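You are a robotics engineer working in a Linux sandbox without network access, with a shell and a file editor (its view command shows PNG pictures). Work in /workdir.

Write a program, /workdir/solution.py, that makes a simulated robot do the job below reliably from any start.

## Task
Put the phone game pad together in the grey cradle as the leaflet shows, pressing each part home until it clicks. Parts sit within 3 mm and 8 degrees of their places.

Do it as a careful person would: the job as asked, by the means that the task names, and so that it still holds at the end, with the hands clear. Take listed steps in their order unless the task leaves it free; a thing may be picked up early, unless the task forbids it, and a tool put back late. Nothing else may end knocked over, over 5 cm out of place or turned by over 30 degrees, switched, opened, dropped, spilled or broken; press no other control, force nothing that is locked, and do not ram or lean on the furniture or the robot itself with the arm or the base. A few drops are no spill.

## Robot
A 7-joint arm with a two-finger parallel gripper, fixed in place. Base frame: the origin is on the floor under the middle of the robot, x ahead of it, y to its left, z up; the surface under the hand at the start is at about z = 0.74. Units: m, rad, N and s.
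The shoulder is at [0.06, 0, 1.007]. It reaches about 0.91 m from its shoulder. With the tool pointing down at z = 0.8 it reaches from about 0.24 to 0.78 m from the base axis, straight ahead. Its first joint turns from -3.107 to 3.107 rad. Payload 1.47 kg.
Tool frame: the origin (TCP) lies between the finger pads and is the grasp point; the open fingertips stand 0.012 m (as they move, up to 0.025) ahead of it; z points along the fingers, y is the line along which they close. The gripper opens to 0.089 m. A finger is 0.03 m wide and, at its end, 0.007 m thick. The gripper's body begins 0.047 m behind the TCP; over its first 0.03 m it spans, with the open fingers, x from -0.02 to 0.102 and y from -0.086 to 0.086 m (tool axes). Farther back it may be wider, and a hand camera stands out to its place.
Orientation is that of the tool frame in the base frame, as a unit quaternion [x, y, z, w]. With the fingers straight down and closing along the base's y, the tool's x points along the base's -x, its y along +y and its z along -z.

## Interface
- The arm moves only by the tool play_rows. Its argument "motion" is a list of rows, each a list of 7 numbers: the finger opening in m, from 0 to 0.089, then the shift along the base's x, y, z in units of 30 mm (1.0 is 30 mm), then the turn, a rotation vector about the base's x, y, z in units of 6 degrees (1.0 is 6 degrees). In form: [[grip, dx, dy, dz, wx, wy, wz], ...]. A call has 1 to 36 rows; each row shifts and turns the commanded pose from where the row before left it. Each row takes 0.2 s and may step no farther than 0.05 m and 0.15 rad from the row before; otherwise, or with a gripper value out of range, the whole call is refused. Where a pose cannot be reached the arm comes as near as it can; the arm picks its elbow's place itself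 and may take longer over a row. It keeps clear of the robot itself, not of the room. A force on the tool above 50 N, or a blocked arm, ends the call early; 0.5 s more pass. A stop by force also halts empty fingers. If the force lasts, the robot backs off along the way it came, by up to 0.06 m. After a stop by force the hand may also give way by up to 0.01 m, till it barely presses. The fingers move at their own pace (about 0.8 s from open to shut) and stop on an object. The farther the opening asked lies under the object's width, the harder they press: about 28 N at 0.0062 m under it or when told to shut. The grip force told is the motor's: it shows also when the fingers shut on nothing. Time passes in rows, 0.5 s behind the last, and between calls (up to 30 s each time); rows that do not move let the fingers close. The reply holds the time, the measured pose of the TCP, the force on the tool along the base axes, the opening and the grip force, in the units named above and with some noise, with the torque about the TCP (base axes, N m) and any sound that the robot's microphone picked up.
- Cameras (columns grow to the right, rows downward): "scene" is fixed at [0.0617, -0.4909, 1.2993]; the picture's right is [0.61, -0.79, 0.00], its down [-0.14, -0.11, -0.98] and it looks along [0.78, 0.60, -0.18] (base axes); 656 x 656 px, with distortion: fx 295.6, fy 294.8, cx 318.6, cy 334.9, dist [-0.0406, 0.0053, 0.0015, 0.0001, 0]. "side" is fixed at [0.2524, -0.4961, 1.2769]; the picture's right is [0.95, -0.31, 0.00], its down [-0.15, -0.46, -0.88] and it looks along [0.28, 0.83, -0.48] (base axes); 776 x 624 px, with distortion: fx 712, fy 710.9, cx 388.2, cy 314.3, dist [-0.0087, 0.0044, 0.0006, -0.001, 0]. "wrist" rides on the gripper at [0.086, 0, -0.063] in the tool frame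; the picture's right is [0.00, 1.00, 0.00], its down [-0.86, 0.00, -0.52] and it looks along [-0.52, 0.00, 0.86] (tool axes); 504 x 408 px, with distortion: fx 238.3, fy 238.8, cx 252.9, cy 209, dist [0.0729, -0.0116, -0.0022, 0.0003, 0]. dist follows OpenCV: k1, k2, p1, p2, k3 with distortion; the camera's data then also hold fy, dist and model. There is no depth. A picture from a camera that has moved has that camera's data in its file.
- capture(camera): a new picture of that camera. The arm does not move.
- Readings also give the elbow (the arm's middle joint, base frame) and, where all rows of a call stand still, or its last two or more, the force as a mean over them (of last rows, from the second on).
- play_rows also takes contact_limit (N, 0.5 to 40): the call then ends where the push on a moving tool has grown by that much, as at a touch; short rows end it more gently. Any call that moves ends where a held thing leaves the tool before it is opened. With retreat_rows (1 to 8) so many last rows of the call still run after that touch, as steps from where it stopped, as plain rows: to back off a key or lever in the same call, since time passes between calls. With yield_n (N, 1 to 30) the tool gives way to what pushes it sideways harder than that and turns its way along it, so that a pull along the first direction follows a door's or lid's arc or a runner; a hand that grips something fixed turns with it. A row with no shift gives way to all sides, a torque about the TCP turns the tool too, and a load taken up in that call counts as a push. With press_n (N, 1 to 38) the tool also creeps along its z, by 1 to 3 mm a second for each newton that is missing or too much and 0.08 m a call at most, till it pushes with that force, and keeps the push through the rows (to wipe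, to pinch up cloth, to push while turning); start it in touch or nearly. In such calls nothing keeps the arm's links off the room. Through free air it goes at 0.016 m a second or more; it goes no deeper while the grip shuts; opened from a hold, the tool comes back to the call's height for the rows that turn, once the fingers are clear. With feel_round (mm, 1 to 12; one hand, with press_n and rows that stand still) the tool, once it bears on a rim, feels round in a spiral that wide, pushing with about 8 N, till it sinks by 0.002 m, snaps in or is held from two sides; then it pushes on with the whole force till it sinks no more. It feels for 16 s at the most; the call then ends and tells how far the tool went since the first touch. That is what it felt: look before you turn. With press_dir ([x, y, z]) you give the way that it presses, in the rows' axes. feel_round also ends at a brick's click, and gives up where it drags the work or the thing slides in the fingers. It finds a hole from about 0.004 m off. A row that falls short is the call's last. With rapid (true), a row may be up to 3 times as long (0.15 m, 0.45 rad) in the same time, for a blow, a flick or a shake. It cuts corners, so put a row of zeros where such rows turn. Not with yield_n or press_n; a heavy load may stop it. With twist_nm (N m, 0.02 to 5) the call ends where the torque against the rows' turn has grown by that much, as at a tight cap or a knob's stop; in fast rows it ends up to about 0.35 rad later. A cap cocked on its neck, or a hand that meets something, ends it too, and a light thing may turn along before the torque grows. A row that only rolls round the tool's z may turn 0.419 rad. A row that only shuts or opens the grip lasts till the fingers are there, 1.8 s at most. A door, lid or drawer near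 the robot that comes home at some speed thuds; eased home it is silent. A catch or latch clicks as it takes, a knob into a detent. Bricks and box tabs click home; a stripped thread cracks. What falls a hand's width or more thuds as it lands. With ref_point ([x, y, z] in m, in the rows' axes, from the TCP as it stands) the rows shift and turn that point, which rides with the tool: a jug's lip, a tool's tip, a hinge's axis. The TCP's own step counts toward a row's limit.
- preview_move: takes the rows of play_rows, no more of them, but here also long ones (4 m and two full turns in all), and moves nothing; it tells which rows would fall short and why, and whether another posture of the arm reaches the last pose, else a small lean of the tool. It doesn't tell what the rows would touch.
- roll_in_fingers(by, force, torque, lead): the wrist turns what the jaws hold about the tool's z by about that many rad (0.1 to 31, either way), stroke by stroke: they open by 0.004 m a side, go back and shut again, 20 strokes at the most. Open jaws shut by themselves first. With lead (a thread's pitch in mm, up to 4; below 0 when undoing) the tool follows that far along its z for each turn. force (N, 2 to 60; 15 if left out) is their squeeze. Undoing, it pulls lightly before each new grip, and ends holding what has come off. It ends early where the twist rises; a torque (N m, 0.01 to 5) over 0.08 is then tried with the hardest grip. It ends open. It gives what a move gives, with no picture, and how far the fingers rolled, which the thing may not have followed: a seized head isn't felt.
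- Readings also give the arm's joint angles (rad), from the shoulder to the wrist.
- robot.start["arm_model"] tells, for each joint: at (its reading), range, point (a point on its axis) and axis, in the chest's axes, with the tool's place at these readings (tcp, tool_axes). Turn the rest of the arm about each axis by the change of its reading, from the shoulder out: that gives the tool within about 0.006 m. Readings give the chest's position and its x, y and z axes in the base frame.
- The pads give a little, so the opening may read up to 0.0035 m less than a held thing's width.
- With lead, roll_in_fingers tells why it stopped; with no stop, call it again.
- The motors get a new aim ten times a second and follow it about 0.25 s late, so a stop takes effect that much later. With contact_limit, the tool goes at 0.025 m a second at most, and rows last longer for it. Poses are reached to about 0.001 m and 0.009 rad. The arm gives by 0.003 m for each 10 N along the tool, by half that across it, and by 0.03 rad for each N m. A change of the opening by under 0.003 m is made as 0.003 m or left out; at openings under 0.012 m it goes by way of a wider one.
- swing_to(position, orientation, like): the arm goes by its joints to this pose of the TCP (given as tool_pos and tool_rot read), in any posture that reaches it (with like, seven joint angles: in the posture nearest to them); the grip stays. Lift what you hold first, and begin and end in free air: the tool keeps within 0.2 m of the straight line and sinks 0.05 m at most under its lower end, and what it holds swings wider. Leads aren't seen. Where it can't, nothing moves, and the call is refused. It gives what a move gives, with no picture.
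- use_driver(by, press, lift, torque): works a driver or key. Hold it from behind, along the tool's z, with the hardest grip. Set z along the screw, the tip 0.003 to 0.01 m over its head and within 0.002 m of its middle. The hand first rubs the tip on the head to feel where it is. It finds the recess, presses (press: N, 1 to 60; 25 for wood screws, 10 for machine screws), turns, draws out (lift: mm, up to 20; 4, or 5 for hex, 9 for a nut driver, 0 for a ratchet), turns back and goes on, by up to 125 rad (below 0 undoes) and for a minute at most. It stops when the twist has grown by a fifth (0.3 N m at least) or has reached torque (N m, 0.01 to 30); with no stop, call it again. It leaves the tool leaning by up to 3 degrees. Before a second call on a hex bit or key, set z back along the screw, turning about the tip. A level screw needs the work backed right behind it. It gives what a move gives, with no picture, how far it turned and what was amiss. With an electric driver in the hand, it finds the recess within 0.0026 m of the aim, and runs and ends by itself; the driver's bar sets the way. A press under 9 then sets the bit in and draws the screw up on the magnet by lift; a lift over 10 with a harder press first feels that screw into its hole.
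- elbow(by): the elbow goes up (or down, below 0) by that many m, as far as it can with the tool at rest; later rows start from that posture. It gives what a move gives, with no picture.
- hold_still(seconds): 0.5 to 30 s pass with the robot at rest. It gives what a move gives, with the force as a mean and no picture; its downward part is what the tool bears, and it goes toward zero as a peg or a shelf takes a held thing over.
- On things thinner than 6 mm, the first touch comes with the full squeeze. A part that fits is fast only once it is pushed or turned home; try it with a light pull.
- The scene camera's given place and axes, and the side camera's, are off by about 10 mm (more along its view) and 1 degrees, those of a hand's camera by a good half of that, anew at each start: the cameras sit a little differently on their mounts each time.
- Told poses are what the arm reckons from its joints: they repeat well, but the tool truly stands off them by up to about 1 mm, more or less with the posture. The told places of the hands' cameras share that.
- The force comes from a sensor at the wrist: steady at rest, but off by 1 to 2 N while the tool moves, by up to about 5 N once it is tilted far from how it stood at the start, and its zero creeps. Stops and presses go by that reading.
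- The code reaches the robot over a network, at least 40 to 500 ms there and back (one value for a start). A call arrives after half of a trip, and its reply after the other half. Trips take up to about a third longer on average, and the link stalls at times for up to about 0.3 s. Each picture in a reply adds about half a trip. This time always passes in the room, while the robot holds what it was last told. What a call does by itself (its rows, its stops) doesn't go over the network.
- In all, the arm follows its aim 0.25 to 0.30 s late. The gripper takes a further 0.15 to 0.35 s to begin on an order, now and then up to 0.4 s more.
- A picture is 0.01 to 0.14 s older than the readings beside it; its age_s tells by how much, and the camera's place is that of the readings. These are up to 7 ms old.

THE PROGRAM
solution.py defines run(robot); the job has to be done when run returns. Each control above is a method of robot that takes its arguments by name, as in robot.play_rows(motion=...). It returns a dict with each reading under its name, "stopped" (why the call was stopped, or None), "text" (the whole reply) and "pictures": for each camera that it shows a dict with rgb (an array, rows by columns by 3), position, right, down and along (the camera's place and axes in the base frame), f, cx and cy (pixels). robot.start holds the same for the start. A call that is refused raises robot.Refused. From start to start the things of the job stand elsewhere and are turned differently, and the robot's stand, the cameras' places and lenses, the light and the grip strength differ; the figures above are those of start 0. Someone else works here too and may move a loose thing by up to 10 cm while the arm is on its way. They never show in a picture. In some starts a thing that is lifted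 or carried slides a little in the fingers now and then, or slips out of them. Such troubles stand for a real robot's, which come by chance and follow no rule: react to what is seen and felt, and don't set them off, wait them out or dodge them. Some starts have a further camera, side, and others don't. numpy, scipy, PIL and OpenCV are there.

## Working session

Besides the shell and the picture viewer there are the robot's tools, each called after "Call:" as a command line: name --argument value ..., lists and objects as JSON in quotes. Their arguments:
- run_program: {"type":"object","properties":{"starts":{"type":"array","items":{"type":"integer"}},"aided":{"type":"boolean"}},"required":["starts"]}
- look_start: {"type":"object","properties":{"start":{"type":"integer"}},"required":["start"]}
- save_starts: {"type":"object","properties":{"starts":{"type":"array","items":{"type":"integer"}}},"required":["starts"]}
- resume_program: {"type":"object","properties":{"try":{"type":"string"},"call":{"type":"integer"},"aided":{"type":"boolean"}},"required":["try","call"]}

Start 0 reads:
t: 0.0
tool_pos: [0.3782, 0.1027, 1.0537]
tool_rot: [-0.001, 1.0, -0.001, 0.0]
contact_force: [0.0, 0.0, 0.0]
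moment: [0.0, 0.0, 0.0]
opening: 0.0887
gripper_force: 0.1
joint angles: [1.152, -0.644, -0.618, 2.241, -0.36, 1.457, -2.466]
elbow: [0.0302, -0.1419, 1.2669]
chest position: [0.0, 0.0002, 1.0071]
chest axes: [[1.0, 0.0004, 0.0], [-0.0004, 1.0, 0.0], [0.0, 0.0, 1.0]]
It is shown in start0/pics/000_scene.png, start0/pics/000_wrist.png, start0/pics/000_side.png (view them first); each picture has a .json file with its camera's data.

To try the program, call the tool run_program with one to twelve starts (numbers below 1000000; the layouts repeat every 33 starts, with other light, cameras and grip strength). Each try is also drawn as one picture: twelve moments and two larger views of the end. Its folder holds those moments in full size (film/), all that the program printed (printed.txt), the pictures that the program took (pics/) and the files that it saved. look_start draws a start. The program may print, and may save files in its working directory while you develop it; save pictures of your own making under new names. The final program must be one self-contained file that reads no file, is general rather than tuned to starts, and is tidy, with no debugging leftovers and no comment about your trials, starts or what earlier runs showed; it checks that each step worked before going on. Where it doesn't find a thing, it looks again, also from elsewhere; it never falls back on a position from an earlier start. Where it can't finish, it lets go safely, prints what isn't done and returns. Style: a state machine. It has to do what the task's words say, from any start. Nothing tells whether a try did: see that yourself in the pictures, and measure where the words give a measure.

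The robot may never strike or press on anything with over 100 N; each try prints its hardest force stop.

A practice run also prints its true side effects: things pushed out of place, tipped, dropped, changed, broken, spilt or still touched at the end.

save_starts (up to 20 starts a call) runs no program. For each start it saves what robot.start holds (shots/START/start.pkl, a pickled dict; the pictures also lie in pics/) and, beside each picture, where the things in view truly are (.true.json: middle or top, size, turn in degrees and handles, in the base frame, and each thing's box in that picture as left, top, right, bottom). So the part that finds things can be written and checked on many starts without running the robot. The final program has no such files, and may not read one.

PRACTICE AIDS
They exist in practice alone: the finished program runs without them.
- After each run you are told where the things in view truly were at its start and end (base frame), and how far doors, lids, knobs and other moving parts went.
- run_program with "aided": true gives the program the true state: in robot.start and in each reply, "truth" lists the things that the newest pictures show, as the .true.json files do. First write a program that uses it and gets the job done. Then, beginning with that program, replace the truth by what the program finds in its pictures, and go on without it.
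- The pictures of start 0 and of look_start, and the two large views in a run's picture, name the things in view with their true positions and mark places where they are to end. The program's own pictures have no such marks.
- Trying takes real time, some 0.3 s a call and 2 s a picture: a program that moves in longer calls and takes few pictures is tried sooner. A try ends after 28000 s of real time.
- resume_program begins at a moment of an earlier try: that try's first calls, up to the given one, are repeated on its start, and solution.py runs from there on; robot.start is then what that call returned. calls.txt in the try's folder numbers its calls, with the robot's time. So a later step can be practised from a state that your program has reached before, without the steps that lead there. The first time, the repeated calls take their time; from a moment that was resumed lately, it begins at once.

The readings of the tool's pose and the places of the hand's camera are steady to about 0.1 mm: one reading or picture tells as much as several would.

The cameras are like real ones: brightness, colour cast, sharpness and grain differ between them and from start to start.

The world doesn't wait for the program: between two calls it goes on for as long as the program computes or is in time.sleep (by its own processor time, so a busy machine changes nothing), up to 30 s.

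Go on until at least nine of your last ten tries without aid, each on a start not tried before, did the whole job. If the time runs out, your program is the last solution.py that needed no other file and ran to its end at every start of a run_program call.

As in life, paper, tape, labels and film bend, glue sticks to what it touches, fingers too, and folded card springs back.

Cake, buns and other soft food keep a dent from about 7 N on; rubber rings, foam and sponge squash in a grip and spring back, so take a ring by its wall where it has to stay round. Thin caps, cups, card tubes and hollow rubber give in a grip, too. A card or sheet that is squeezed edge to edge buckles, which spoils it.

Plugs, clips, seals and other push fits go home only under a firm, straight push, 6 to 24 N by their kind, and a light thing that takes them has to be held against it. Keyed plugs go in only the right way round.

```bash
cd /workdir; ls -laR . | head -50; cat start0/pics/*.json; nproc; python3 -c "import cv2, scipy, numpy; print(cv2.__version__, scipy.__version__, numpy.__version__)"
```

```text
.:
total 16
drwxr-xr-x  4 agent agent 4096 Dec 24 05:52 .
drwxr-xr-x 22 root  root  4096 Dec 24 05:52 ..
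drwxr-xr-x  2 agent agent 4096 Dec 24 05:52 pics
drwxr-xr-x  3 agent agent 4096 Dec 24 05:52 start0

./pics:
total 8
drwxr-xr-x 2 agent agent 4096 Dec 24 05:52 .
drwxr-xr-x 4 agent agent 4096 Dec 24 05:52 ..

./start0:
total 12
drwxr-xr-x 3 agent agent 4096 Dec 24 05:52 .
drwxr-xr-x 4 agent agent 4096 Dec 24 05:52 ..
drwxr-xr-x 2 agent agent 4096 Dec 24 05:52 pics

./start0/pics:
total 1452
drwxr-xr-x 2 agent agent   4096 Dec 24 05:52 .
drwxr-xr-x 3 agent agent   4096 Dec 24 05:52 ..
-rw-r--r-- 1 agent agent    277 Jan  1  1970 000_scene.json
-rw-r--r-- 1 agent agent 546301 Jan  1  1970 000_scene.png
-rw-r--r-- 1 agent agent    276 Jan  1  1970 000_side.json
-rw-r--r-- 1 agent agent 597794 Jan  1  1970 000_side.png
-rw-r--r-- 1 agent agent    276 Jan  1  1970 000_wrist.json
-rw-r--r-- 1 agent agent 316060 Jan  1  1970 000_wrist.png
{"position": [0.0617, -0.4909, 1.2993], "right": [0.6122, -0.7907, 0.0], "down": [-0.1425, -0.1103, -0.9836], "along": [0.7778, 0.6022, -0.1802], "f": 295.6, "cx": 318.6, "cy": 334.9, "fy": 294.8, "dist": [-0.0406, 0.0053, 0.0015, 0.0001, 0], "model": "radial", "age_s": 0.114}{"position": [0.2524, -0.4961, 1.2769], "right": [0.9496, -0.3134, 0.0], "down": [-0.1502, -0.455, -0.8778], "along": [0.2751, 0.8335, -0.4791], "f": 712.0, "cx": 388.2, "cy": 314.3, "fy": 710.9, "dist": [-0.0087, 0.0044, 0.0006, -0.001, 0], "model": "radial", "age_s": 0.111}{"position": [0.2924, 0.1028, 1.1176], "right": [-0.0013, 1.0, -0.0021], "down": [0.8556, 0.0022, 0.5177], "along": [0.5177, -0.0011, -0.8556], "f": 238.3, "cx": 252.9, "cy": 209.0, "fy": 238.8, "dist": [0.0729, -0.0116, -0.0022, 0.0003, 0], "model": "radial", "age_s": 0.114}2
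4.12.0 1.16.1 2.3.5
```

View /workdir/start0/pics/000_scene.png

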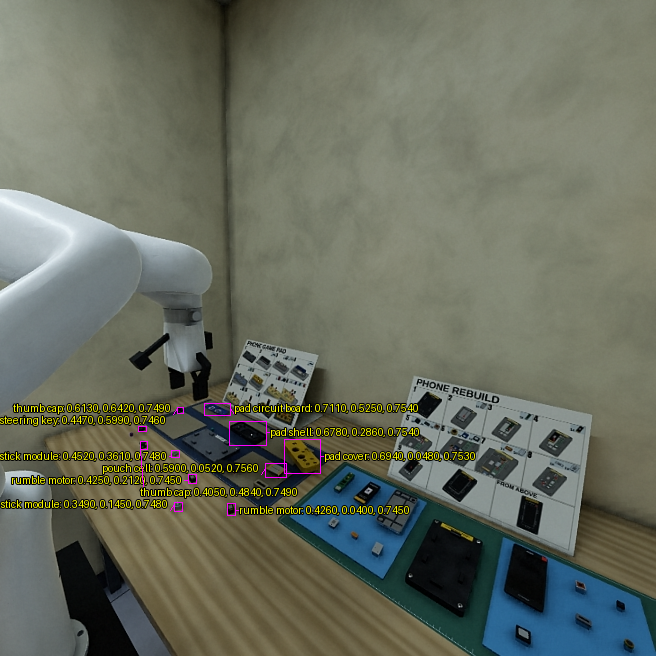

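View /workdir/start0/pics/000_wrist.png

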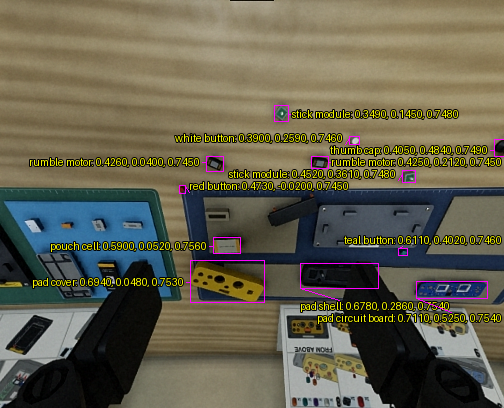

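View /workdir/start0/pics/000_side.png

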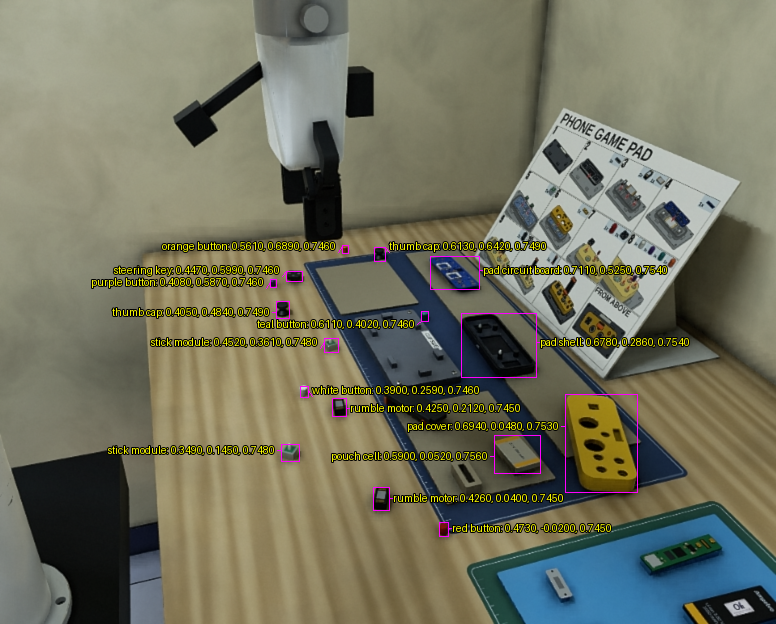

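Call:
save_starts --starts '[0,1,2,3,4,5,6,7,8,9,10,11,12,13,14,15,16,17,18,19]'

```text
shots/0: start.pkl, pics/000_scene.true.json, pics/000_wrist.true.json, pics/000_side.true.json
shots/1: start.pkl, pics/000_scene.true.json, pics/000_wrist.true.json, pics/000_side.true.json
shots/2: start.pkl, pics/000_scene.true.json, pics/000_wrist.true.json, pics/000_side.true.json
shots/3: start.pkl, pics/000_scene.true.json, pics/000_wrist.true.json, pics/000_side.true.json
shots/4: start.pkl, pics/000_scene.true.json, pics/000_wrist.true.json, pics/000_side.true.json
shots/5: start.pkl, pics/000_scene.true.json, pics/000_wrist.true.json, pics/000_side.true.json
shots/6: start.pkl, pics/000_scene.true.json, pics/000_wrist.true.json, pics/000_side.true.json
shots/7: start.pkl, pics/000_scene.true.json, pics/000_wrist.true.json, pics/000_side.true.json
shots/8: start.pkl, pics/000_scene.true.json, pics/000_wrist.true.json, pics/000_side.true.json
shots/9: start.pkl, pics/000_scene.true.json, pics/000_wrist.true.json, pics/000_side.true.json
shots/10: start.pkl, pics/000_scene.true.json, pics/000_wrist.true.json, pics/000_side.true.json
shots/11: start.pkl, pics/000_scene.true.json, pics/000_wrist.true.json, pics/000_side.true.json
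shots/12: start.pkl, pics/000_scene.true.json, pics/000_wrist.true.json, pics/000_side.true.json
shots/13: start.pkl, pics/000_scene.true.json, pics/000_wrist.true.json, pics/000_side.true.json
shots/14: start.pkl, pics/000_scene.true.json, pics/000_wrist.true.json, pics/000_side.true.json
shots/15: start.pkl, pics/000_scene.true.json, pics/000_wrist.true.json, pics/000_side.true.json
shots/16: start.pkl, pics/000_scene.true.json, pics/000_wrist.true.json, pics/000_side.true.json
shots/17: start.pkl, pics/000_scene.true.json, pics/000_wrist.true.json, pics/000_side.true.json
shots/18: start.pkl, pics/000_scene.true.json, pics/000_wrist.true.json, pics/000_side.true.json
shots/19: start.pkl, pics/000_scene.true.json, pics/000_wrist.true.json, pics/000_side.true.json
```

Call:
look_start --start 1

```text
t: 0.0
tool_pos: [0.3754, -0.3249, 0.9964]
tool_rot: [-0.001, 1.0, 0.0, 0.0]
contact_force: [0.0, 0.0, 0.0]
moment: [0.0, 0.0, 0.0]
opening: 0.0887
gripper_force: 0.0
joint angles: [-0.784, -0.073, -0.016, 2.039, -0.002, 1.176, 2.34]
elbow: [0.0811, -0.0221, 1.3029]
chest position: [-0.0, -0.0, 1.0071]
chest axes: [[1.0, 0.0, 0.0], [0.0, 1.0, 0.0], [0.0, 0.0, 1.0]]
pictures: runs/002_start1/pics/000_scene.png, runs/002_start1/pics/000_wrist.png, runs/002_start1/pics/000_side.png
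```

```bash
cd /workdir; python3 - <<'E'
import pickle, json
d=pickle.load(open('shots/0/start.pkl','rb'))
for k,v in d.items():
    if k=='pictures':
        for c,p in v.items(): print(c,{a:(b if a!='rgb' else b.shape) for a,b in p.items()})
    else: print(k,repr(v))
for c in ['side','wrist']:
    t=json.load(open(f'shots/0/pics/000_{c}.true.json'))
    print(c)
    if isinstance(t,dict):
        for k,v in t.items():
            if isinstance(v,list):
                for x in v: print('  ',x)
            else: print(k,v)
    else:
        for x in t: print('  ',x)
E
ls shots/0/pics runs/002_start1/pics
```

```text
stopped None
text 't: 0.0\ntool_pos: [0.3782, 0.1027, 1.0537]\ntool_rot: [-0.001, 1.0, -0.001, 0.0]\ncontact_force: [0.0, 0.0, 0.0]\nmoment: [0.0, 0.0, 0.0]\nopening: 0.0887\ngripper_force: 0.1\njoint angles: [1.152, -0.644, -0.618, 2.241, -0.36, 1.457, -2.466]\nelbow: [0.0302, -0.1419, 1.2669]\nchest position: [0.0, 0.0002, 1.0071]\nchest axes: [[1.0, 0.0004, 0.0], [-0.0004, 1.0, 0.0], [0.0, 0.0, 1.0]]'
t 0.0
tool_pos [0.3782, 0.1027, 1.0537]
tool_rot [-0.001, 1.0, -0.001, 0.0]
contact_force [0.0, 0.0, 0.0]
moment [0.0, 0.0, 0.0]
opening 0.0887
gripper_force 0.1
joint angles [1.152, -0.644, -0.618, 2.241, -0.36, 1.457, -2.466]
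elbow [0.0302, -0.1419, 1.2669]
chest position [0.0, 0.0002, 1.0071]
chest axes [[1.0, 0.0004, 0.0], [-0.0004, 1.0, 0.0], [0.0, 0.0, 1.0]]
scene {'position': array([ 0.0617, -0.4909,  1.2993]), 'right': array([ 0.6122, -0.7907,  0.    ]), 'down': array([-0.1425, -0.1103, -0.9836]), 'along': array([ 0.7778,  0.6022, -0.1802]), 'f': 295.6, 'cx': 318.6, 'cy': 334.9, 'fy': 294.8, 'dist': array([-0.0406,  0.0053,  0.0015,  0.0001,  0.    ]), 'model': 'radial', 'age_s': 0.114, 'rgb': (656, 656, 3)}
wrist {'position': array([0.2924, 0.1028, 1.1176]), 'right': array([-0.0013,  1.    , -0.0021]), 'down': array([0.8556, 0.0022, 0.5177]), 'along': array([ 0.5177, -0.0011, -0.8556]), 'f': 238.3, 'cx': 252.9, 'cy': 209.0, 'fy': 238.8, 'dist': array([ 0.0729, -0.0116, -0.0022,  0.0003,  0.    ]), 'model': 'radial', 'age_s': 0.114, 'rgb': (408, 504, 3)}
side {'position': array([ 0.2524, -0.4961,  1.2769]), 'right': array([ 0.9496, -0.3134,  0.    ]), 'down': array([-0.1502, -0.455 , -0.8778]), 'along': array([ 0.2751,  0.8335, -0.4791]), 'f': 712.0, 'cx': 388.2, 'cy': 314.3, 'fy': 710.9, 'dist': array([-0.0087,  0.0044,  0.0006, -0.001 ,  0.    ]), 'model': 'radial', 'age_s': 0.111, 'rgb': (624, 776, 3)}
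arm_model {'at': [1.15139, -0.64385, -0.61837, 2.24048, -0.35901, 1.45805, -2.46615], 'range': [[-3.05433, 3.05433], [-2.02458, 2.05949], [-3.05433, 3.05433], [-0.05236, 3.15905], [-3.05433, 3.05433], [-1.65806, 3.10669], [-3.05433, 3.05433]], 'point': [[0.06, 0.0, 0.0], [0.06, 0.0, 0.0], [-0.0116, -0.1606, 0.2343], [0.0301, -0.1418, 0.26], [0.3189, 0.0552, 0.2935], [0.3189, 0.0552, 0.2935], [0.3782, 0.1026, 0.1964]], 'axis': [[0.0, 0.0, 1.0], [-0.9133, 0.4073, 0.0], [-0.2445, -0.5482, 0.7998], [-0.5554, 0.7553, 0.3479], [0.7749, 0.6219, -0.113], [-0.626, 0.7798, -0.0013], [0.0004, -0.0013, -1.0]], 'slides': [False, False, False, False, False, False, False], 'tcp': [0.3783, 0.1024, 0.0466], 'tool_axes': [[-1.0, -0.001, -0.0004], [-0.001, 1.0, -0.0013], [0.0004, -0.0013, -1.0]]}
side
time_s 0.0
   {'name': 'pad shell', 'centre': [0.678, 0.286, 0.754], 'size': [0.154, 0.058, 0.02], 'yaw': 87.0, 'tilt': 0, 'foot_top_z': [0.744, 0.764], 'box': [461, 313, 536, 377]}
   {'name': 'pouch cell', 'centre': [0.59, 0.052, 0.756], 'size': [0.05, 0.032, 0.008], 'yaw': -86.0, 'tilt': 0, 'foot_top_z': [0.752, 0.759], 'box': [494, 435, 540, 473]}
   {'name': 'rumble motor', 'centre': [0.425, 0.212, 0.745], 'size': [0.014, 0.024, 0.011], 'yaw': -9.0, 'tilt': 0, 'foot_top_z': [0.74, 0.751], 'box': [332, 398, 346, 416]}
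   {'name': 'rumble motor', 'centre': [0.426, 0.04, 0.745], 'size': [0.014, 0.024, 0.011], 'yaw': -25.0, 'tilt': 0, 'foot_top_z': [0.74, 0.751], 'box': [373, 487, 389, 510]}
   {'name': 'pad circuit board', 'centre': [0.711, 0.525, 0.754], 'size': [0.128, 0.042, 0.005], 'yaw': -88.0, 'tilt': 0, 'foot_top_z': [0.752, 0.757], 'box': [430, 256, 479, 289]}
   {'name': 'stick module', 'centre': [0.452, 0.361, 0.748], 'size': [0.015, 0.015, 0.017], 'yaw': 13.0, 'tilt': 0, 'foot_top_z': [0.74, 0.757], 'box': [324, 338, 338, 352]}
   {'name': 'stick module', 'centre': [0.349, 0.145, 0.748], 'size': [0.015, 0.015, 0.017], 'yaw': -126.0, 'tilt': 0, 'foot_top_z': [0.74, 0.757], 'box': [281, 444, 299, 461]}
   {'name': 'pad cover', 'centre': [0.694, 0.048, 0.753], 'size': [0.154, 0.058, 0.018], 'yaw': -113.0, 'tilt': 0, 'foot_top_z': [0.744, 0.762], 'box': [565, 394, 637, 492]}
   {'name': 'steering key', 'centre': [0.447, 0.599, 0.746], 'size': [0.024, 0.024, 0.013], 'yaw': 159.0, 'tilt': 0, 'foot_top_z': [0.74, 0.753], 'box': [286, 271, 302, 281]}
   {'name': 'red button', 'centre': [0.473, -0.02, 0.745], 'size': [0.009, 0.009, 0.011], 'yaw': 127.0, 'tilt': 0, 'foot_top_z': [0.74, 0.751], 'box': [439, 522, 448, 536]}
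   {'name': 'orange button', 'centre': [0.561, 0.689, 0.746], 'size': [0.01, 0.01, 0.012], 'yaw': 7.0, 'tilt': 0, 'foot_top_z': [0.74, 0.752], 'box': [342, 245, 348, 253]}
   {'name': 'teal button', 'centre': [0.611, 0.402, 0.746], 'size': [0.01, 0.01, 0.012], 'yaw': 5.0, 'tilt': 0, 'foot_top_z': [0.74, 0.752], 'box': [421, 311, 428, 321]}
   {'name': 'purple button', 'centre': [0.408, 0.587, 0.746], 'size': [0.01, 0.01, 0.012], 'yaw': 55.0, 'tilt': 0, 'foot_top_z': [0.74, 0.752], 'box': [270, 279, 276, 287]}
   {'name': 'white button', 'centre': [0.39, 0.259, 0.746], 'size': [0.01, 0.01, 0.012], 'yaw': -93.0, 'tilt': 0, 'foot_top_z': [0.74, 0.752], 'box': [300, 386, 308, 397]}
   {'name': 'thumb cap', 'centre': [0.613, 0.642, 0.749], 'size': [0.02, 0.019, 0.019], 'yaw': 27.0, 'tilt': 0, 'foot_top_z': [0.74, 0.759], 'box': [374, 247, 385, 261]}
   {'name': 'thumb cap', 'centre': [0.405, 0.484, 0.749], 'size': [0.02, 0.019, 0.019], 'yaw': 47.0, 'tilt': 0, 'foot_top_z': [0.74, 0.759], 'box': [276, 301, 289, 318]}
wrist
time_s 0.0
   {'name': 'pad shell', 'centre': [0.678, 0.286, 0.754], 'size': [0.154, 0.058, 0.02], 'yaw': 87.0, 'tilt': 0, 'foot_top_z': [0.744, 0.764], 'box': [300, 263, 378, 288]}
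   {'name': 'pouch cell', 'centre': [0.59, 0.052, 0.756], 'size': [0.05, 0.032, 0.008], 'yaw': -86.0, 'tilt': 0, 'foot_top_z': [0.752, 0.759], 'box': [213, 237, 240, 253]}
   {'name': 'rumble motor', 'centre': [0.425, 0.212, 0.745], 'size': [0.014, 0.024, 0.011], 'yaw': -9.0, 'tilt': 0, 'foot_top_z': [0.74, 0.751], 'box': [311, 156, 328, 168]}
   {'name': 'rumble motor', 'centre': [0.426, 0.04, 0.745], 'size': [0.014, 0.024, 0.011], 'yaw': -25.0, 'tilt': 0, 'foot_top_z': [0.74, 0.751], 'box': [206, 156, 223, 171]}
   {'name': 'pad circuit board', 'centre': [0.711, 0.525, 0.754], 'size': [0.128, 0.042, 0.005], 'yaw': -88.0, 'tilt': 0, 'foot_top_z': [0.752, 0.757], 'box': [416, 281, 487, 298]}
   {'name': 'stick module', 'centre': [0.452, 0.361, 0.748], 'size': [0.015, 0.015, 0.017], 'yaw': 13.0, 'tilt': 0, 'foot_top_z': [0.74, 0.757], 'box': [402, 170, 415, 182]}
   {'name': 'stick module', 'centre': [0.349, 0.145, 0.748], 'size': [0.015, 0.015, 0.017], 'yaw': -126.0, 'tilt': 0, 'foot_top_z': [0.74, 0.757], 'box': [274, 105, 288, 121]}
   {'name': 'pad cover', 'centre': [0.694, 0.048, 0.753], 'size': [0.154, 0.058, 0.018], 'yaw': -113.0, 'tilt': 0, 'foot_top_z': [0.744, 0.762], 'box': [190, 260, 264, 302]}
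   {'name': 'steering key', 'centre': [0.447, 0.599, 0.746], 'size': [0.024, 0.024, 0.013], 'yaw': 159.0, 'tilt': 0, 'foot_top_z': [0.74, 0.753]}
   {'name': 'red button', 'centre': [0.473, -0.02, 0.745], 'size': [0.009, 0.009, 0.011], 'yaw': 127.0, 'tilt': 0, 'foot_top_z': [0.74, 0.751], 'box': [179, 185, 185, 193]}
   {'name': 'orange button', 'centre': [0.561, 0.689, 0.746], 'size': [0.01, 0.01, 0.012], 'yaw': 7.0, 'tilt': 0, 'foot_top_z': [0.74, 0.752]}
   {'name': 'teal button', 'centre': [0.611, 0.402, 0.746], 'size': [0.01, 0.01, 0.012], 'yaw': 5.0, 'tilt': 0, 'foot_top_z': [0.74, 0.752], 'box': [398, 248, 407, 255]}
   {'name': 'purple button', 'centre': [0.408, 0.587, 0.746], 'size': [0.01, 0.01, 0.012], 'yaw': 55.0, 'tilt': 0, 'foot_top_z': [0.74, 0.752]}
   {'name': 'white button', 'centre': [0.39, 0.259, 0.746], 'size': [0.01, 0.01, 0.012], 'yaw': -93.0, 'tilt': 0, 'foot_top_z': [0.74, 0.752], 'box': [349, 136, 359, 144]}
   {'name': 'thumb cap', 'centre': [0.613, 0.642, 0.749], 'size': [0.02, 0.019, 0.019], 'yaw': 27.0, 'tilt': 0, 'foot_top_z': [0.74, 0.759]}
   {'name': 'thumb cap', 'centre': [0.405, 0.484, 0.749], 'size': [0.02, 0.019, 0.019], 'yaw': 47.0, 'tilt': 0, 'foot_top_z': [0.74, 0.759], 'box': [494, 139, 515, 156]}
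runs/002_start1/pics:
000_scene.json
000_scene.png
000_side.json
000_side.png
000_wrist.json
000_wrist.png

shots/0/pics:
000_scene.json
000_scene.png
000_scene.true.json
000_side.json
000_side.png
000_side.true.json
000_wrist.json
000_wrist.png
000_wrist.true.json
```

View /workdir/runs/002_start1/pics/000_side.png

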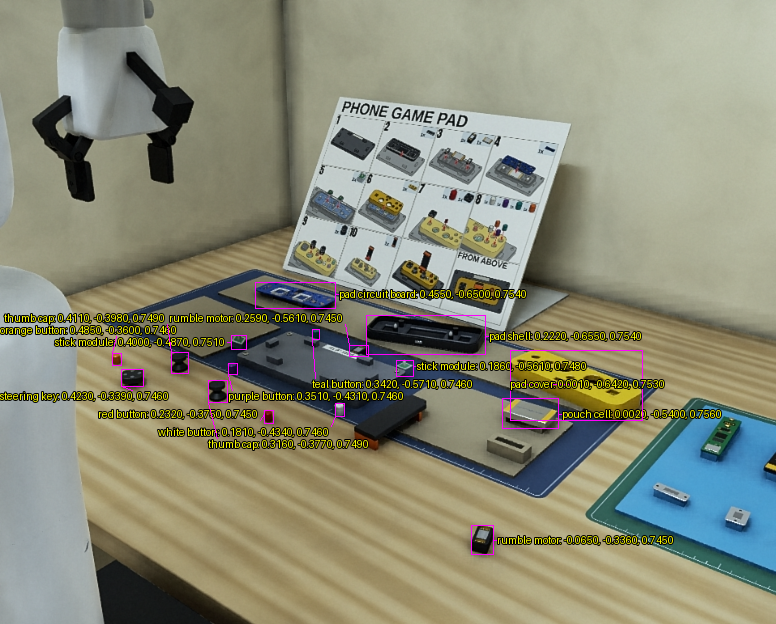

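View /workdir/runs/002_start1/pics/000_wrist.png

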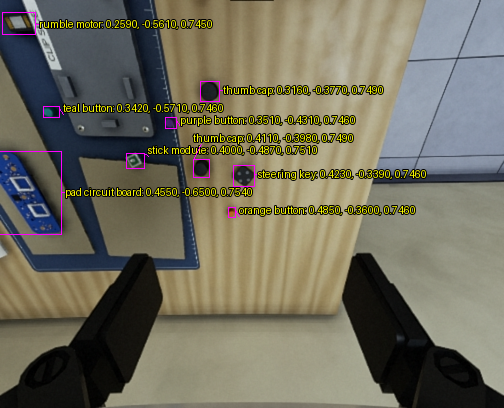

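Call:
save_starts --starts '[20,21,22,23,24,25,26,27,28,29,30,31,32]'

```text
shots/20: start.pkl, pics/000_scene.true.json, pics/000_wrist.true.json, pics/000_side.true.json
shots/21: start.pkl, pics/000_scene.true.json, pics/000_wrist.true.json, pics/000_side.true.json
shots/22: start.pkl, pics/000_scene.true.json, pics/000_wrist.true.json, pics/000_side.true.json
shots/23: start.pkl, pics/000_scene.true.json, pics/000_wrist.true.json, pics/000_side.true.json
shots/24: start.pkl, pics/000_scene.true.json, pics/000_wrist.true.json, pics/000_side.true.json
shots/25: start.pkl, pics/000_scene.true.json, pics/000_wrist.true.json, pics/000_side.true.json
shots/26: start.pkl, pics/000_scene.true.json, pics/000_wrist.true.json, pics/000_side.true.json
shots/27: start.pkl, pics/000_scene.true.json, pics/000_wrist.true.json, pics/000_side.true.json
shots/28: start.pkl, pics/000_scene.true.json, pics/000_wrist.true.json, pics/000_side.true.json
shots/29: start.pkl, pics/000_scene.true.json, pics/000_wrist.true.json, pics/000_side.true.json
shots/30: start.pkl, pics/000_scene.true.json, pics/000_wrist.true.json, pics/000_side.true.json
shots/31: start.pkl, pics/000_scene.true.json, pics/000_wrist.true.json, pics/000_side.true.json
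shots/32: start.pkl, pics/000_scene.true.json, pics/000_wrist.true.json, pics/000_side.true.json
```

```bash
cd /workdir; cat > load.py <<'E'
import pickle, json, glob, numpy as np
def start(s): return pickle.load(open(f'/workdir/shots/{s}/start.pkl','rb'))
def truth(s):
    out={}
    for f in glob.glob(f'/workdir/shots/{s}/pics/*.true.json'):
        t=json.load(open(f))
        for k,v in t.items():
            if isinstance(v,list):
                for x in v: out[(x['name'],tuple(x['centre']))]=x
    return list(out.values())
E
python3 - <<'E'
from load import *
import os, cv2
names=set()
for s in range(33):
    if not os.path.exists(f'shots/{s}'): continue
    d=start(s); T=truth(s)
    print(s, d['tool_pos'], d['tool_rot'], list(d['pictures']), len(T), np.round(d['chest position'],3))
    for x in T:
        names.add(x['name'])
        if x['name'] in('pad shell','pad cover','pad circuit board','pouch cell'): print('     ',x['name'],x['centre'],x['yaw'],x['tilt'],x['size'],x['foot_top_z'])
print(names)
E
```

```text
0 [0.3782, 0.1027, 1.0537] [-0.001, 1.0, -0.001, 0.0] ['scene', 'wrist', 'side'] 16 [0.    0.    1.007]
      pad shell [0.678, 0.286, 0.754] 87.0 0 [0.154, 0.058, 0.02] [0.744, 0.764]
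      pouch cell [0.59, 0.052, 0.756] -86.0 0 [0.05, 0.032, 0.008] [0.752, 0.759]
      pad circuit board [0.711, 0.525, 0.754] -88.0 0 [0.128, 0.042, 0.005] [0.752, 0.757]
      pad cover [0.694, 0.048, 0.753] -113.0 0 [0.154, 0.058, 0.018] [0.744, 0.762]
1 [0.3754, -0.3249, 0.9964] [-0.001, 1.0, 0.0, 0.0] ['scene', 'wrist', 'side'] 16 [-0.    -0.     1.007]
      pad shell [0.222, -0.655, 0.754] 18.0 0 [0.154, 0.058, 0.02] [0.744, 0.764]
      pouch cell [0.002, -0.54, 0.756] -176.0 0 [0.05, 0.032, 0.008] [0.752, 0.759]
      pad circuit board [0.455, -0.65, 0.754] -177.0 0 [0.128, 0.042, 0.005] [0.752, 0.757]
      pad cover [0.001, -0.642, 0.753] -10.0 0 [0.154, 0.058, 0.018] [0.744, 0.762]
2 [0.3809, 0.3744, 1.0771] [0.0, 1.0, 0.0, 0.0] ['scene', 'wrist', 'side'] 16 [-0.     0.     1.007]
      pad shell [0.712, 0.122, 0.754] -93.0 0 [0.154, 0.058, 0.02] [0.744, 0.764]
      pouch cell [0.59, -0.148, 0.756] -86.0 0 [0.05, 0.032, 0.008] [0.752, 0.759]
      pad circuit board [0.715, 0.297, 0.754] -88.0 0 [0.128, 0.042, 0.005] [0.752, 0.757]
      pad cover [0.731, -0.125, 0.753] 89.0 0 [0.154, 0.058, 0.018] [0.744, 0.762]
3 [0.4575, -0.0772, 1.0774] [-0.002, 1.0, 0.0, 0.001] ['scene', 'wrist', 'side'] 16 [-0.    -0.     1.007]
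      pad shell [0.671, 0.005, 0.754] -102.0 0 [0.154, 0.058, 0.02] [0.744, 0.764]
      pouch cell [0.59, -0.248, 0.756] -86.0 0 [0.05, 0.032, 0.008] [0.752, 0.759]
      pad circuit board [0.693, 0.207, 0.754] -86.0 0 [0.128, 0.042, 0.005] [0.752, 0.757]
      pad cover [0.686, -0.216, 0.753] -81.0 0 [0.154, 0.058, 0.018] [0.744, 0.762]
4 [0.2408, 0.4004, 1.0505] [0.0, 1.0, -0.001, 0.0] ['scene', 'wrist', 'side'] 16 [0.    0.    1.007]
      pad shell [0.714, 0.239, 0.754] 79.0 0 [0.154, 0.058, 0.02] [0.744, 0.764]
      pouch cell [0.621, -0.026, 0.756] -89.0 0 [0.05, 0.032, 0.008] [0.752, 0.759]
      pad circuit board [0.741, 0.441, 0.754] -84.0 0 [0.128, 0.042, 0.005] [0.752, 0.757]
      pad cover [0.75, -0.05, 0.753] 81.0 3 [0.154, 0.058, 0.018] [0.74, 0.766]
5 [0.3854, -0.2566, 1.0692] [-0.001, 1.0, 0.0, 0.0] ['scene', 'wrist', 'side'] 16 [-0.     0.     1.007]
      pad shell [0.703, 0.072, 0.754] -90.0 0 [0.154, 0.058, 0.02] [0.744, 0.764]
      pouch cell [0.59, -0.248, 0.756] -86.0 0 [0.05, 0.032, 0.008] [0.752, 0.759]
      pad circuit board [0.697, 0.247, 0.754] -85.0 0 [0.128, 0.042, 0.005] [0.752, 0.757]
      pad cover [0.709, -0.115, 0.753] -86.0 0 [0.154, 0.058, 0.018] [0.744, 0.762]
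6 [0.2943, 0.3202, 1.0047] [0.0, 1.0, 0.002, 0.0] ['scene', 'wrist', 'side'] 16 [-0.    -0.     1.007]
      pad shell [0.743, 0.268, 0.754] 58.0 0 [0.154, 0.058, 0.02] [0.744, 0.764]
      pouch cell [0.64, 0.002, 0.756] -86.0 0 [0.05, 0.032, 0.008] [0.752, 0.759]
      pad circuit board [0.758, 0.43, 0.754] -87.0 0 [0.128, 0.042, 0.005] [0.752, 0.757]
      pad cover [0.758, -0.004, 0.753] -89.0 0 [0.154, 0.058, 0.018] [0.744, 0.762]
7 [0.4824, 0.0838, 1.0387] [0.0, 1.0, 0.0, 0.0] ['scene', 'wrist', 'side'] 16 [0.    0.    1.007]
      pad shell [0.751, 0.142, 0.754] -91.0 0 [0.154, 0.058, 0.02] [0.744, 0.764]
      pouch cell [0.64, -0.098, 0.756] -86.0 0 [0.05, 0.032, 0.008] [0.752, 0.759]
      pad circuit board [0.749, 0.317, 0.754] -86.0 0 [0.128, 0.042, 0.005] [0.752, 0.757]
      pad cover [0.753, -0.046, 0.753] -87.0 0 [0.154, 0.058, 0.018] [0.744, 0.762]
8 [0.3747, 0.187, 1.0876] [0.0, 1.0, 0.002, 0.0] ['scene', 'wrist', 'side'] 16 [0.    0.    1.007]
      pad shell [0.387, 0.29, 0.75] -61.0 0 [0.154, 0.058, 0.02] [0.74, 0.76]
      pouch cell [0.59, 0.002, 0.756] -86.0 0 [0.05, 0.032, 0.008] [0.752, 0.759]
      pad circuit board [0.693, 0.472, 0.754] -86.0 0 [0.128, 0.042, 0.005] [0.752, 0.757]
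      pad cover [0.717, -0.002, 0.753] 103.0 0 [0.154, 0.058, 0.018] [0.744, 0.762]
9 [0.389, 0.1227, 1.0717] [0.0, 1.0, 0.0, 0.0] ['scene', 'wrist', 'side'] 16 [-0.     0.     1.007]
      pad shell [0.7, 0.33, 0.754] -92.0 0 [0.154, 0.058, 0.02] [0.744, 0.764]
      pouch cell [0.59, 0.052, 0.756] -86.0 0 [0.05, 0.032, 0.008] [0.752, 0.759]
      pad circuit board [0.7, 0.505, 0.754] -87.0 0 [0.128, 0.042, 0.005] [0.752, 0.757]
      pad cover [0.67, 0.08, 0.752] -86.0 4 [0.154, 0.058, 0.018] [0.74, 0.765]
10 [0.4447, 0.296, 0.9939] [-0.002, 1.0, 0.0, 0.0] ['scene', 'wrist', 'side'] 16 [-0.    -0.     1.007]
      pad shell [0.676, 0.163, 0.754] 29.0 0 [0.154, 0.058, 0.02] [0.744, 0.764]
      pouch cell [0.59, -0.148, 0.756] -86.0 0 [0.05, 0.032, 0.008] [0.752, 0.759]
      pad circuit board [0.7, 0.305, 0.754] -87.0 0 [0.128, 0.042, 0.005] [0.752, 0.757]
      pad cover [0.419, 0.126, 0.749] 87.0 0 [0.154, 0.058, 0.018] [0.74, 0.758]
11 [0.3494, 0.3167, 1.0269] [0.0, 1.0, 0.0, 0.0] ['scene', 'wrist', 'side'] 16 [0.    0.    1.007]
      pad shell [0.707, 0.237, 0.754] -92.0 0 [0.154, 0.058, 0.02] [0.744, 0.764]
      pouch cell [0.59, -0.048, 0.756] -86.0 0 [0.05, 0.032, 0.008] [0.752, 0.759]
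      pad circuit board [0.707, 0.412, 0.754] -87.0 0 [0.128, 0.042, 0.005] [0.752, 0.757]
      pad cover [0.707, 0.049, 0.753] -88.0 0 [0.154, 0.058, 0.018] [0.744, 0.762]
12 [0.4529, 0.0934, 1.0041] [0.002, 1.0, 0.0, -0.001] ['scene', 'wrist', 'side'] 16 [ 0.    -0.     1.007]
      pad shell [0.678, 0.206, 0.754] 162.0 0 [0.154, 0.058, 0.02] [0.744, 0.764]
      pouch cell [0.59, -0.098, 0.756] -86.0 0 [0.05, 0.032, 0.008] [0.752, 0.759]
      pad circuit board [0.701, 0.397, 0.754] -86.0 0 [0.128, 0.042, 0.005] [0.752, 0.757]
      pad cover [0.704, 0.034, 0.753] -87.0 0 [0.154, 0.058, 0.018] [0.744, 0.762]
13 [0.4668, 0.2592, 1.0166] [0.0, 1.0, 0.0, 0.0] ['scene', 'wrist', 'side'] 16 [ 0.    -0.     1.007]
      pad shell [0.763, 0.164, 0.754] -93.0 0 [0.154, 0.058, 0.02] [0.744, 0.764]
      pouch cell [0.632, -0.103, 0.756] -96.0 0 [0.05, 0.032, 0.008] [0.752, 0.759]
      pad circuit board [0.765, 0.339, 0.754] -88.0 0 [0.128, 0.042, 0.005] [0.752, 0.757]
      pad cover [0.76, -0.024, 0.753] -89.0 0 [0.154, 0.058, 0.018] [0.744, 0.762]
14 [0.2181, 0.3715, 1.0231] [0.0, 1.0, -0.001, -0.001] ['scene', 'wrist', 'side'] 16 [-0.     0.     1.007]
      pad shell [0.695, 0.225, 0.754] 75.0 0 [0.154, 0.058, 0.02] [0.744, 0.764]
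      pouch cell [0.59, -0.048, 0.756] -86.0 0 [0.05, 0.032, 0.008] [0.752, 0.759]
      pad circuit board [0.706, 0.388, 0.754] -86.0 0 [0.128, 0.042, 0.005] [0.752, 0.757]
      pad cover [0.712, 0.025, 0.753] -87.0 0 [0.154, 0.058, 0.018] [0.744, 0.762]
15 [0.4535, 0.1388, 0.992] [-0.001, 1.0, 0.0, 0.0] ['scene', 'wrist', 'side'] 16 [-0.     0.     1.007]
      pad shell [0.709, 0.233, 0.754] -92.0 0 [0.154, 0.058, 0.02] [0.744, 0.764]
      pouch cell [0.594, -0.081, 0.756] -91.0 0 [0.05, 0.032, 0.008] [0.752, 0.759]
      pad circuit board [0.71, 0.408, 0.754] -87.0 0 [0.128, 0.042, 0.005] [0.752, 0.757]
      pad cover [0.707, 0.045, 0.753] -88.0 0 [0.154, 0.058, 0.018] [0.744, 0.762]
16 [0.4302, -0.2421, 1.0359] [-0.002, 1.0, 0.0, 0.0] ['scene', 'wrist', 'side'] 16 [0.    0.    1.007]
      pad shell [0.713, 0.034, 0.754] -93.0 0 [0.154, 0.058, 0.02] [0.744, 0.764]
      pouch cell [0.526, -0.234, 0.756] -69.0 0 [0.05, 0.032, 0.008] [0.752, 0.759]
      pad circuit board [0.715, 0.209, 0.754] -88.0 0 [0.128, 0.042, 0.005] [0.752, 0.757]
      pad cover [0.71, -0.154, 0.753] -89.0 0 [0.154, 0.058, 0.018] [0.744, 0.762]
17 [0.3651, 0.1418, 1.0845] [0.0, 1.0, -0.001, 0.0] ['scene', 'wrist', 'side'] 16 [ 0.    -0.     1.007]
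      pad shell [0.69, 0.073, 0.754] 81.0 0 [0.154, 0.058, 0.02] [0.744, 0.764]
      pouch cell [0.578, -0.04, 0.756] -87.0 0 [0.05, 0.032, 0.008] [0.752, 0.759]
      pad circuit board [0.716, 0.355, 0.754] -87.0 0 [0.128, 0.042, 0.005] [0.752, 0.757]
      pad cover [0.733, -0.111, 0.753] -21.0 0 [0.154, 0.058, 0.018] [0.744, 0.762]
18 [0.2689, -0.272, 1.0173] [0.0, 1.0, 0.0, -0.001] ['scene', 'wrist', 'side'] 16 [ 0.    -0.     1.007]
      pad shell [0.724, -0.055, 0.754] 80.0 0 [0.154, 0.058, 0.02] [0.744, 0.764]
      pouch cell [0.64, -0.298, 0.756] -86.0 0 [0.05, 0.032, 0.008] [0.752, 0.759]
      pad circuit board [0.762, 0.109, 0.754] -90.0 0 [0.128, 0.042, 0.005] [0.752, 0.757]
      pad cover [0.745, -0.254, 0.753] -91.0 0 [0.154, 0.058, 0.018] [0.744, 0.762]
19 [0.3741, 0.1148, 1.0614] [-0.001, 1.0, 0.0, -0.002] ['scene', 'wrist', 'side'] 16 [-0.     0.     1.007]
      pad shell [0.7, -0.07, 0.754] -92.0 0 [0.154, 0.058, 0.02] [0.744, 0.764]
      pouch cell [0.578, -0.367, 0.756] -87.0 0 [0.05, 0.032, 0.008] [0.752, 0.759]
      pad circuit board [0.7, 0.105, 0.754] -87.0 0 [0.128, 0.042, 0.005] [0.752, 0.757]
      pad cover [0.7, -0.258, 0.753] -88.0 0 [0.154, 0.058, 0.018] [0.744, 0.762]
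20 [0.3839, 0.258, 1.0589] [0.0, 1.0, 0.0, 0.0] ['scene', 'wrist', 'side'] 16 [ 0.    -0.     1.007]
      pad shell [0.681, 0.175, 0.754] -177.0 0 [0.154, 0.058, 0.02] [0.744, 0.764]
      pouch cell [0.593, -0.139, 0.756] -93.0 0 [0.05, 0.032, 0.008] [0.752, 0.759]
      pad circuit board [0.706, 0.329, 0.754] -87.0 0 [0.128, 0.042, 0.005] [0.752, 0.757]
      pad cover [0.697, -0.066, 0.753] 96.0 0 [0.154, 0.058, 0.018] [0.744, 0.762]
21 [0.4526, -0.0964, 1.0522] [0.0, 1.0, 0.001, -0.001] ['scene', 'wrist', 'side'] 16 [0.    0.    1.007]
      pad shell [0.515, -0.209, 0.75] 17.0 0 [0.154, 0.058, 0.02] [0.74, 0.76]
      pouch cell [0.489, -0.487, 0.756] -131.0 0 [0.05, 0.032, 0.008] [0.752, 0.759]
      pad circuit board [0.887, -0.244, 0.754] -132.0 0 [0.128, 0.042, 0.005] [0.752, 0.757]
      pad cover [0.741, -0.4, 0.753] -159.0 0 [0.154, 0.058, 0.018] [0.744, 0.762]
22 [0.3627, 0.1476, 1.007] [0.001, 1.0, 0.0, 0.0] ['scene', 'wrist', 'side'] 16 [ 0.    -0.     1.007]
      pad shell [0.576, 0.496, 0.754] 151.0 0 [0.154, 0.058, 0.02] [0.744, 0.764]
      pouch cell [0.734, 0.242, 0.756] -41.0 0 [0.05, 0.032, 0.008] [0.752, 0.759]
      pad circuit board [0.49, 0.638, 0.754] -42.0 0 [0.128, 0.042, 0.005] [0.752, 0.757]
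      pad cover [0.793, 0.37, 0.753] -56.0 0 [0.154, 0.058, 0.018] [0.744, 0.762]
23 [0.3466, 0.3663, 1.0276] [0.0, 1.0, 0.0, 0.0] ['scene', 'wrist', 'side'] 16 [-0.    -0.     1.007]
      pad shell [0.694, 0.146, 0.754] -92.0 0 [0.154, 0.058, 0.02] [0.744, 0.764]
      pouch cell [0.59, -0.148, 0.756] -86.0 0 [0.05, 0.032, 0.008] [0.752, 0.759]
      pad circuit board [0.694, 0.321, 0.754] -87.0 0 [0.128, 0.042, 0.005] [0.752, 0.757]
      pad cover [0.709, -0.15, 0.753] 106.0 0 [0.154, 0.058, 0.018] [0.744, 0.762]
24 [-0.0818, -0.391, 0.9972] [0.0, 1.0, 0.0, 0.0] ['scene', 'wrist', 'side'] 16 [-0.     0.     1.007]
      pad shell [0.252, -0.634, 0.754] -45.0 0 [0.154, 0.058, 0.02] [0.744, 0.764]
      pouch cell [-0.025, -0.529, 0.756] -171.0 0 [0.05, 0.032, 0.008] [0.752, 0.759]
      pad circuit board [0.432, -0.653, 0.754] -176.0 0 [0.128, 0.042, 0.005] [0.752, 0.757]
      pad cover [-0.006, -0.661, 0.753] -176.0 0 [0.154, 0.058, 0.018] [0.744, 0.762]
25 [0.2505, 0.2939, 1.042] [0.0, 1.0, 0.0, 0.0] ['scene', 'wrist', 'side'] 16 [ 0.    -0.     1.007]
      pad shell [0.699, 0.23, 0.754] -93.0 0 [0.154, 0.058, 0.02] [0.744, 0.764]
      pouch cell [0.594, -0.06, 0.756] -85.0 0 [0.05, 0.032, 0.008] [0.752, 0.759]
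      pad circuit board [0.701, 0.405, 0.754] -88.0 0 [0.128, 0.042, 0.005] [0.752, 0.757]
      pad cover [0.696, 0.042, 0.753] -89.0 0 [0.154, 0.058, 0.018] [0.744, 0.762]
26 [0.3957, -0.1424, 1.0388] [0.0, 1.0, -0.001, 0.0] ['scene', 'wrist', 'side'] 16 [0.    0.    1.007]
      pad shell [0.7, 0.244, 0.754] -92.0 0 [0.154, 0.058, 0.02] [0.744, 0.764]
      pouch cell [0.568, 0.01, 0.756] -80.0 0 [0.05, 0.032, 0.008] [0.752, 0.759]
      pad circuit board [0.7, 0.419, 0.754] -87.0 0 [0.128, 0.042, 0.005] [0.752, 0.757]
      pad cover [0.691, -0.023, 0.753] 79.0 0 [0.154, 0.058, 0.018] [0.744, 0.762]
27 [0.2305, 0.2806, 1.0428] [-0.001, 1.0, 0.0, 0.0] ['scene', 'wrist', 'side'] 16 [ 0.    -0.     1.007]
      pad shell [0.684, 0.262, 0.754] 178.0 0 [0.154, 0.058, 0.02] [0.744, 0.764]
      pouch cell [0.492, -0.048, 0.756] -115.0 0 [0.05, 0.032, 0.008] [0.752, 0.759]
      pad circuit board [0.7, 0.455, 0.754] -87.0 0 [0.128, 0.042, 0.005] [0.752, 0.757]
      pad cover [0.7, 0.092, 0.753] -88.0 0 [0.154, 0.058, 0.018] [0.744, 0.762]
28 [0.4543, 0.2802, 1.0115] [-0.001, 1.0, -0.001, 0.0] ['scene', 'wrist', 'side'] 16 [0.    0.    1.007]
      pad shell [0.711, 0.192, 0.754] 100.0 0 [0.154, 0.058, 0.02] [0.744, 0.764]
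      pouch cell [0.626, -0.082, 0.756] -84.0 0 [0.05, 0.032, 0.008] [0.752, 0.759]
      pad circuit board [0.757, 0.368, 0.754] -88.0 0 [0.128, 0.042, 0.005] [0.752, 0.757]
      pad cover [0.742, -0.048, 0.753] 69.0 0 [0.154, 0.058, 0.018] [0.744, 0.762]
29 [0.4399, -0.1437, 1.0673] [-0.002, 1.0, 0.0, 0.0] ['scene', 'wrist', 'side'] 16 [ 0.    -0.     1.007]
      pad shell [0.685, 0.061, 0.754] -158.0 0 [0.154, 0.058, 0.02] [0.744, 0.764]
      pouch cell [0.59, -0.248, 0.756] -86.0 0 [0.05, 0.032, 0.008] [0.752, 0.759]
      pad circuit board [0.7, 0.205, 0.754] -87.0 0 [0.128, 0.042, 0.005] [0.752, 0.757]
      pad cover [0.712, -0.101, 0.753] -77.0 0 [0.154, 0.058, 0.018] [0.744, 0.762]
30 [0.3038, 0.4082, 1.0673] [0.0, 1.0, 0.0, 0.0] ['scene', 'wrist', 'side'] 16 [0.    0.    1.007]
      pad shell [0.679, 0.043, 0.754] -87.0 0 [0.154, 0.058, 0.02] [0.744, 0.764]
      pouch cell [0.586, -0.17, 0.756] -88.0 0 [0.05, 0.032, 0.008] [0.752, 0.759]
      pad circuit board [0.708, 0.23, 0.754] -89.0 0 [0.128, 0.042, 0.005] [0.752, 0.757]
      pad cover [0.701, -0.186, 0.753] 67.0 0 [0.154, 0.058, 0.018] [0.744, 0.762]
31 [0.26, 0.3474, 0.998] [0.0, 1.0, 0.0, 0.0] ['scene', 'wrist', 'side'] 16 [-0.    -0.     1.007]
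      pad shell [0.711, 0.076, 0.754] -71.0 0 [0.154, 0.058, 0.02] [0.744, 0.764]
      pouch cell [0.59, -0.148, 0.756] -86.0 0 [0.05, 0.032, 0.008] [0.752, 0.759]
      pad circuit board [0.7, 0.305, 0.754] -87.0 0 [0.128, 0.042, 0.005] [0.752, 0.757]
      pad cover [0.692, -0.096, 0.753] 88.0 0 [0.154, 0.058, 0.018] [0.744, 0.762]
32 [0.068, -0.4396, 1.0342] [0.0, 1.0, 0.001, 0.0] ['scene', 'wrist', 'side'] 16 [ 0.    -0.     1.007]
      pad shell [0.27, -0.656, 0.754] 178.0 0 [0.154, 0.058, 0.02] [0.744, 0.764]
      pouch cell [0.017, -0.547, 0.756] -170.0 0 [0.05, 0.032, 0.008] [0.752, 0.759]
      pad circuit board [0.445, -0.655, 0.754] -177.0 0 [0.128, 0.042, 0.005] [0.752, 0.757]
      pad cover [-0.012, -0.335, 0.749] 11.0 0 [0.154, 0.058, 0.018] [0.74, 0.758]
{'pad cover', 'white button', 'orange button', 'purple button', 'teal button', 'pad shell', 'red button', 'thumb cap', 'stick module', 'pad circuit board', 'steering key', 'rumble motor', 'pouch cell'}
```

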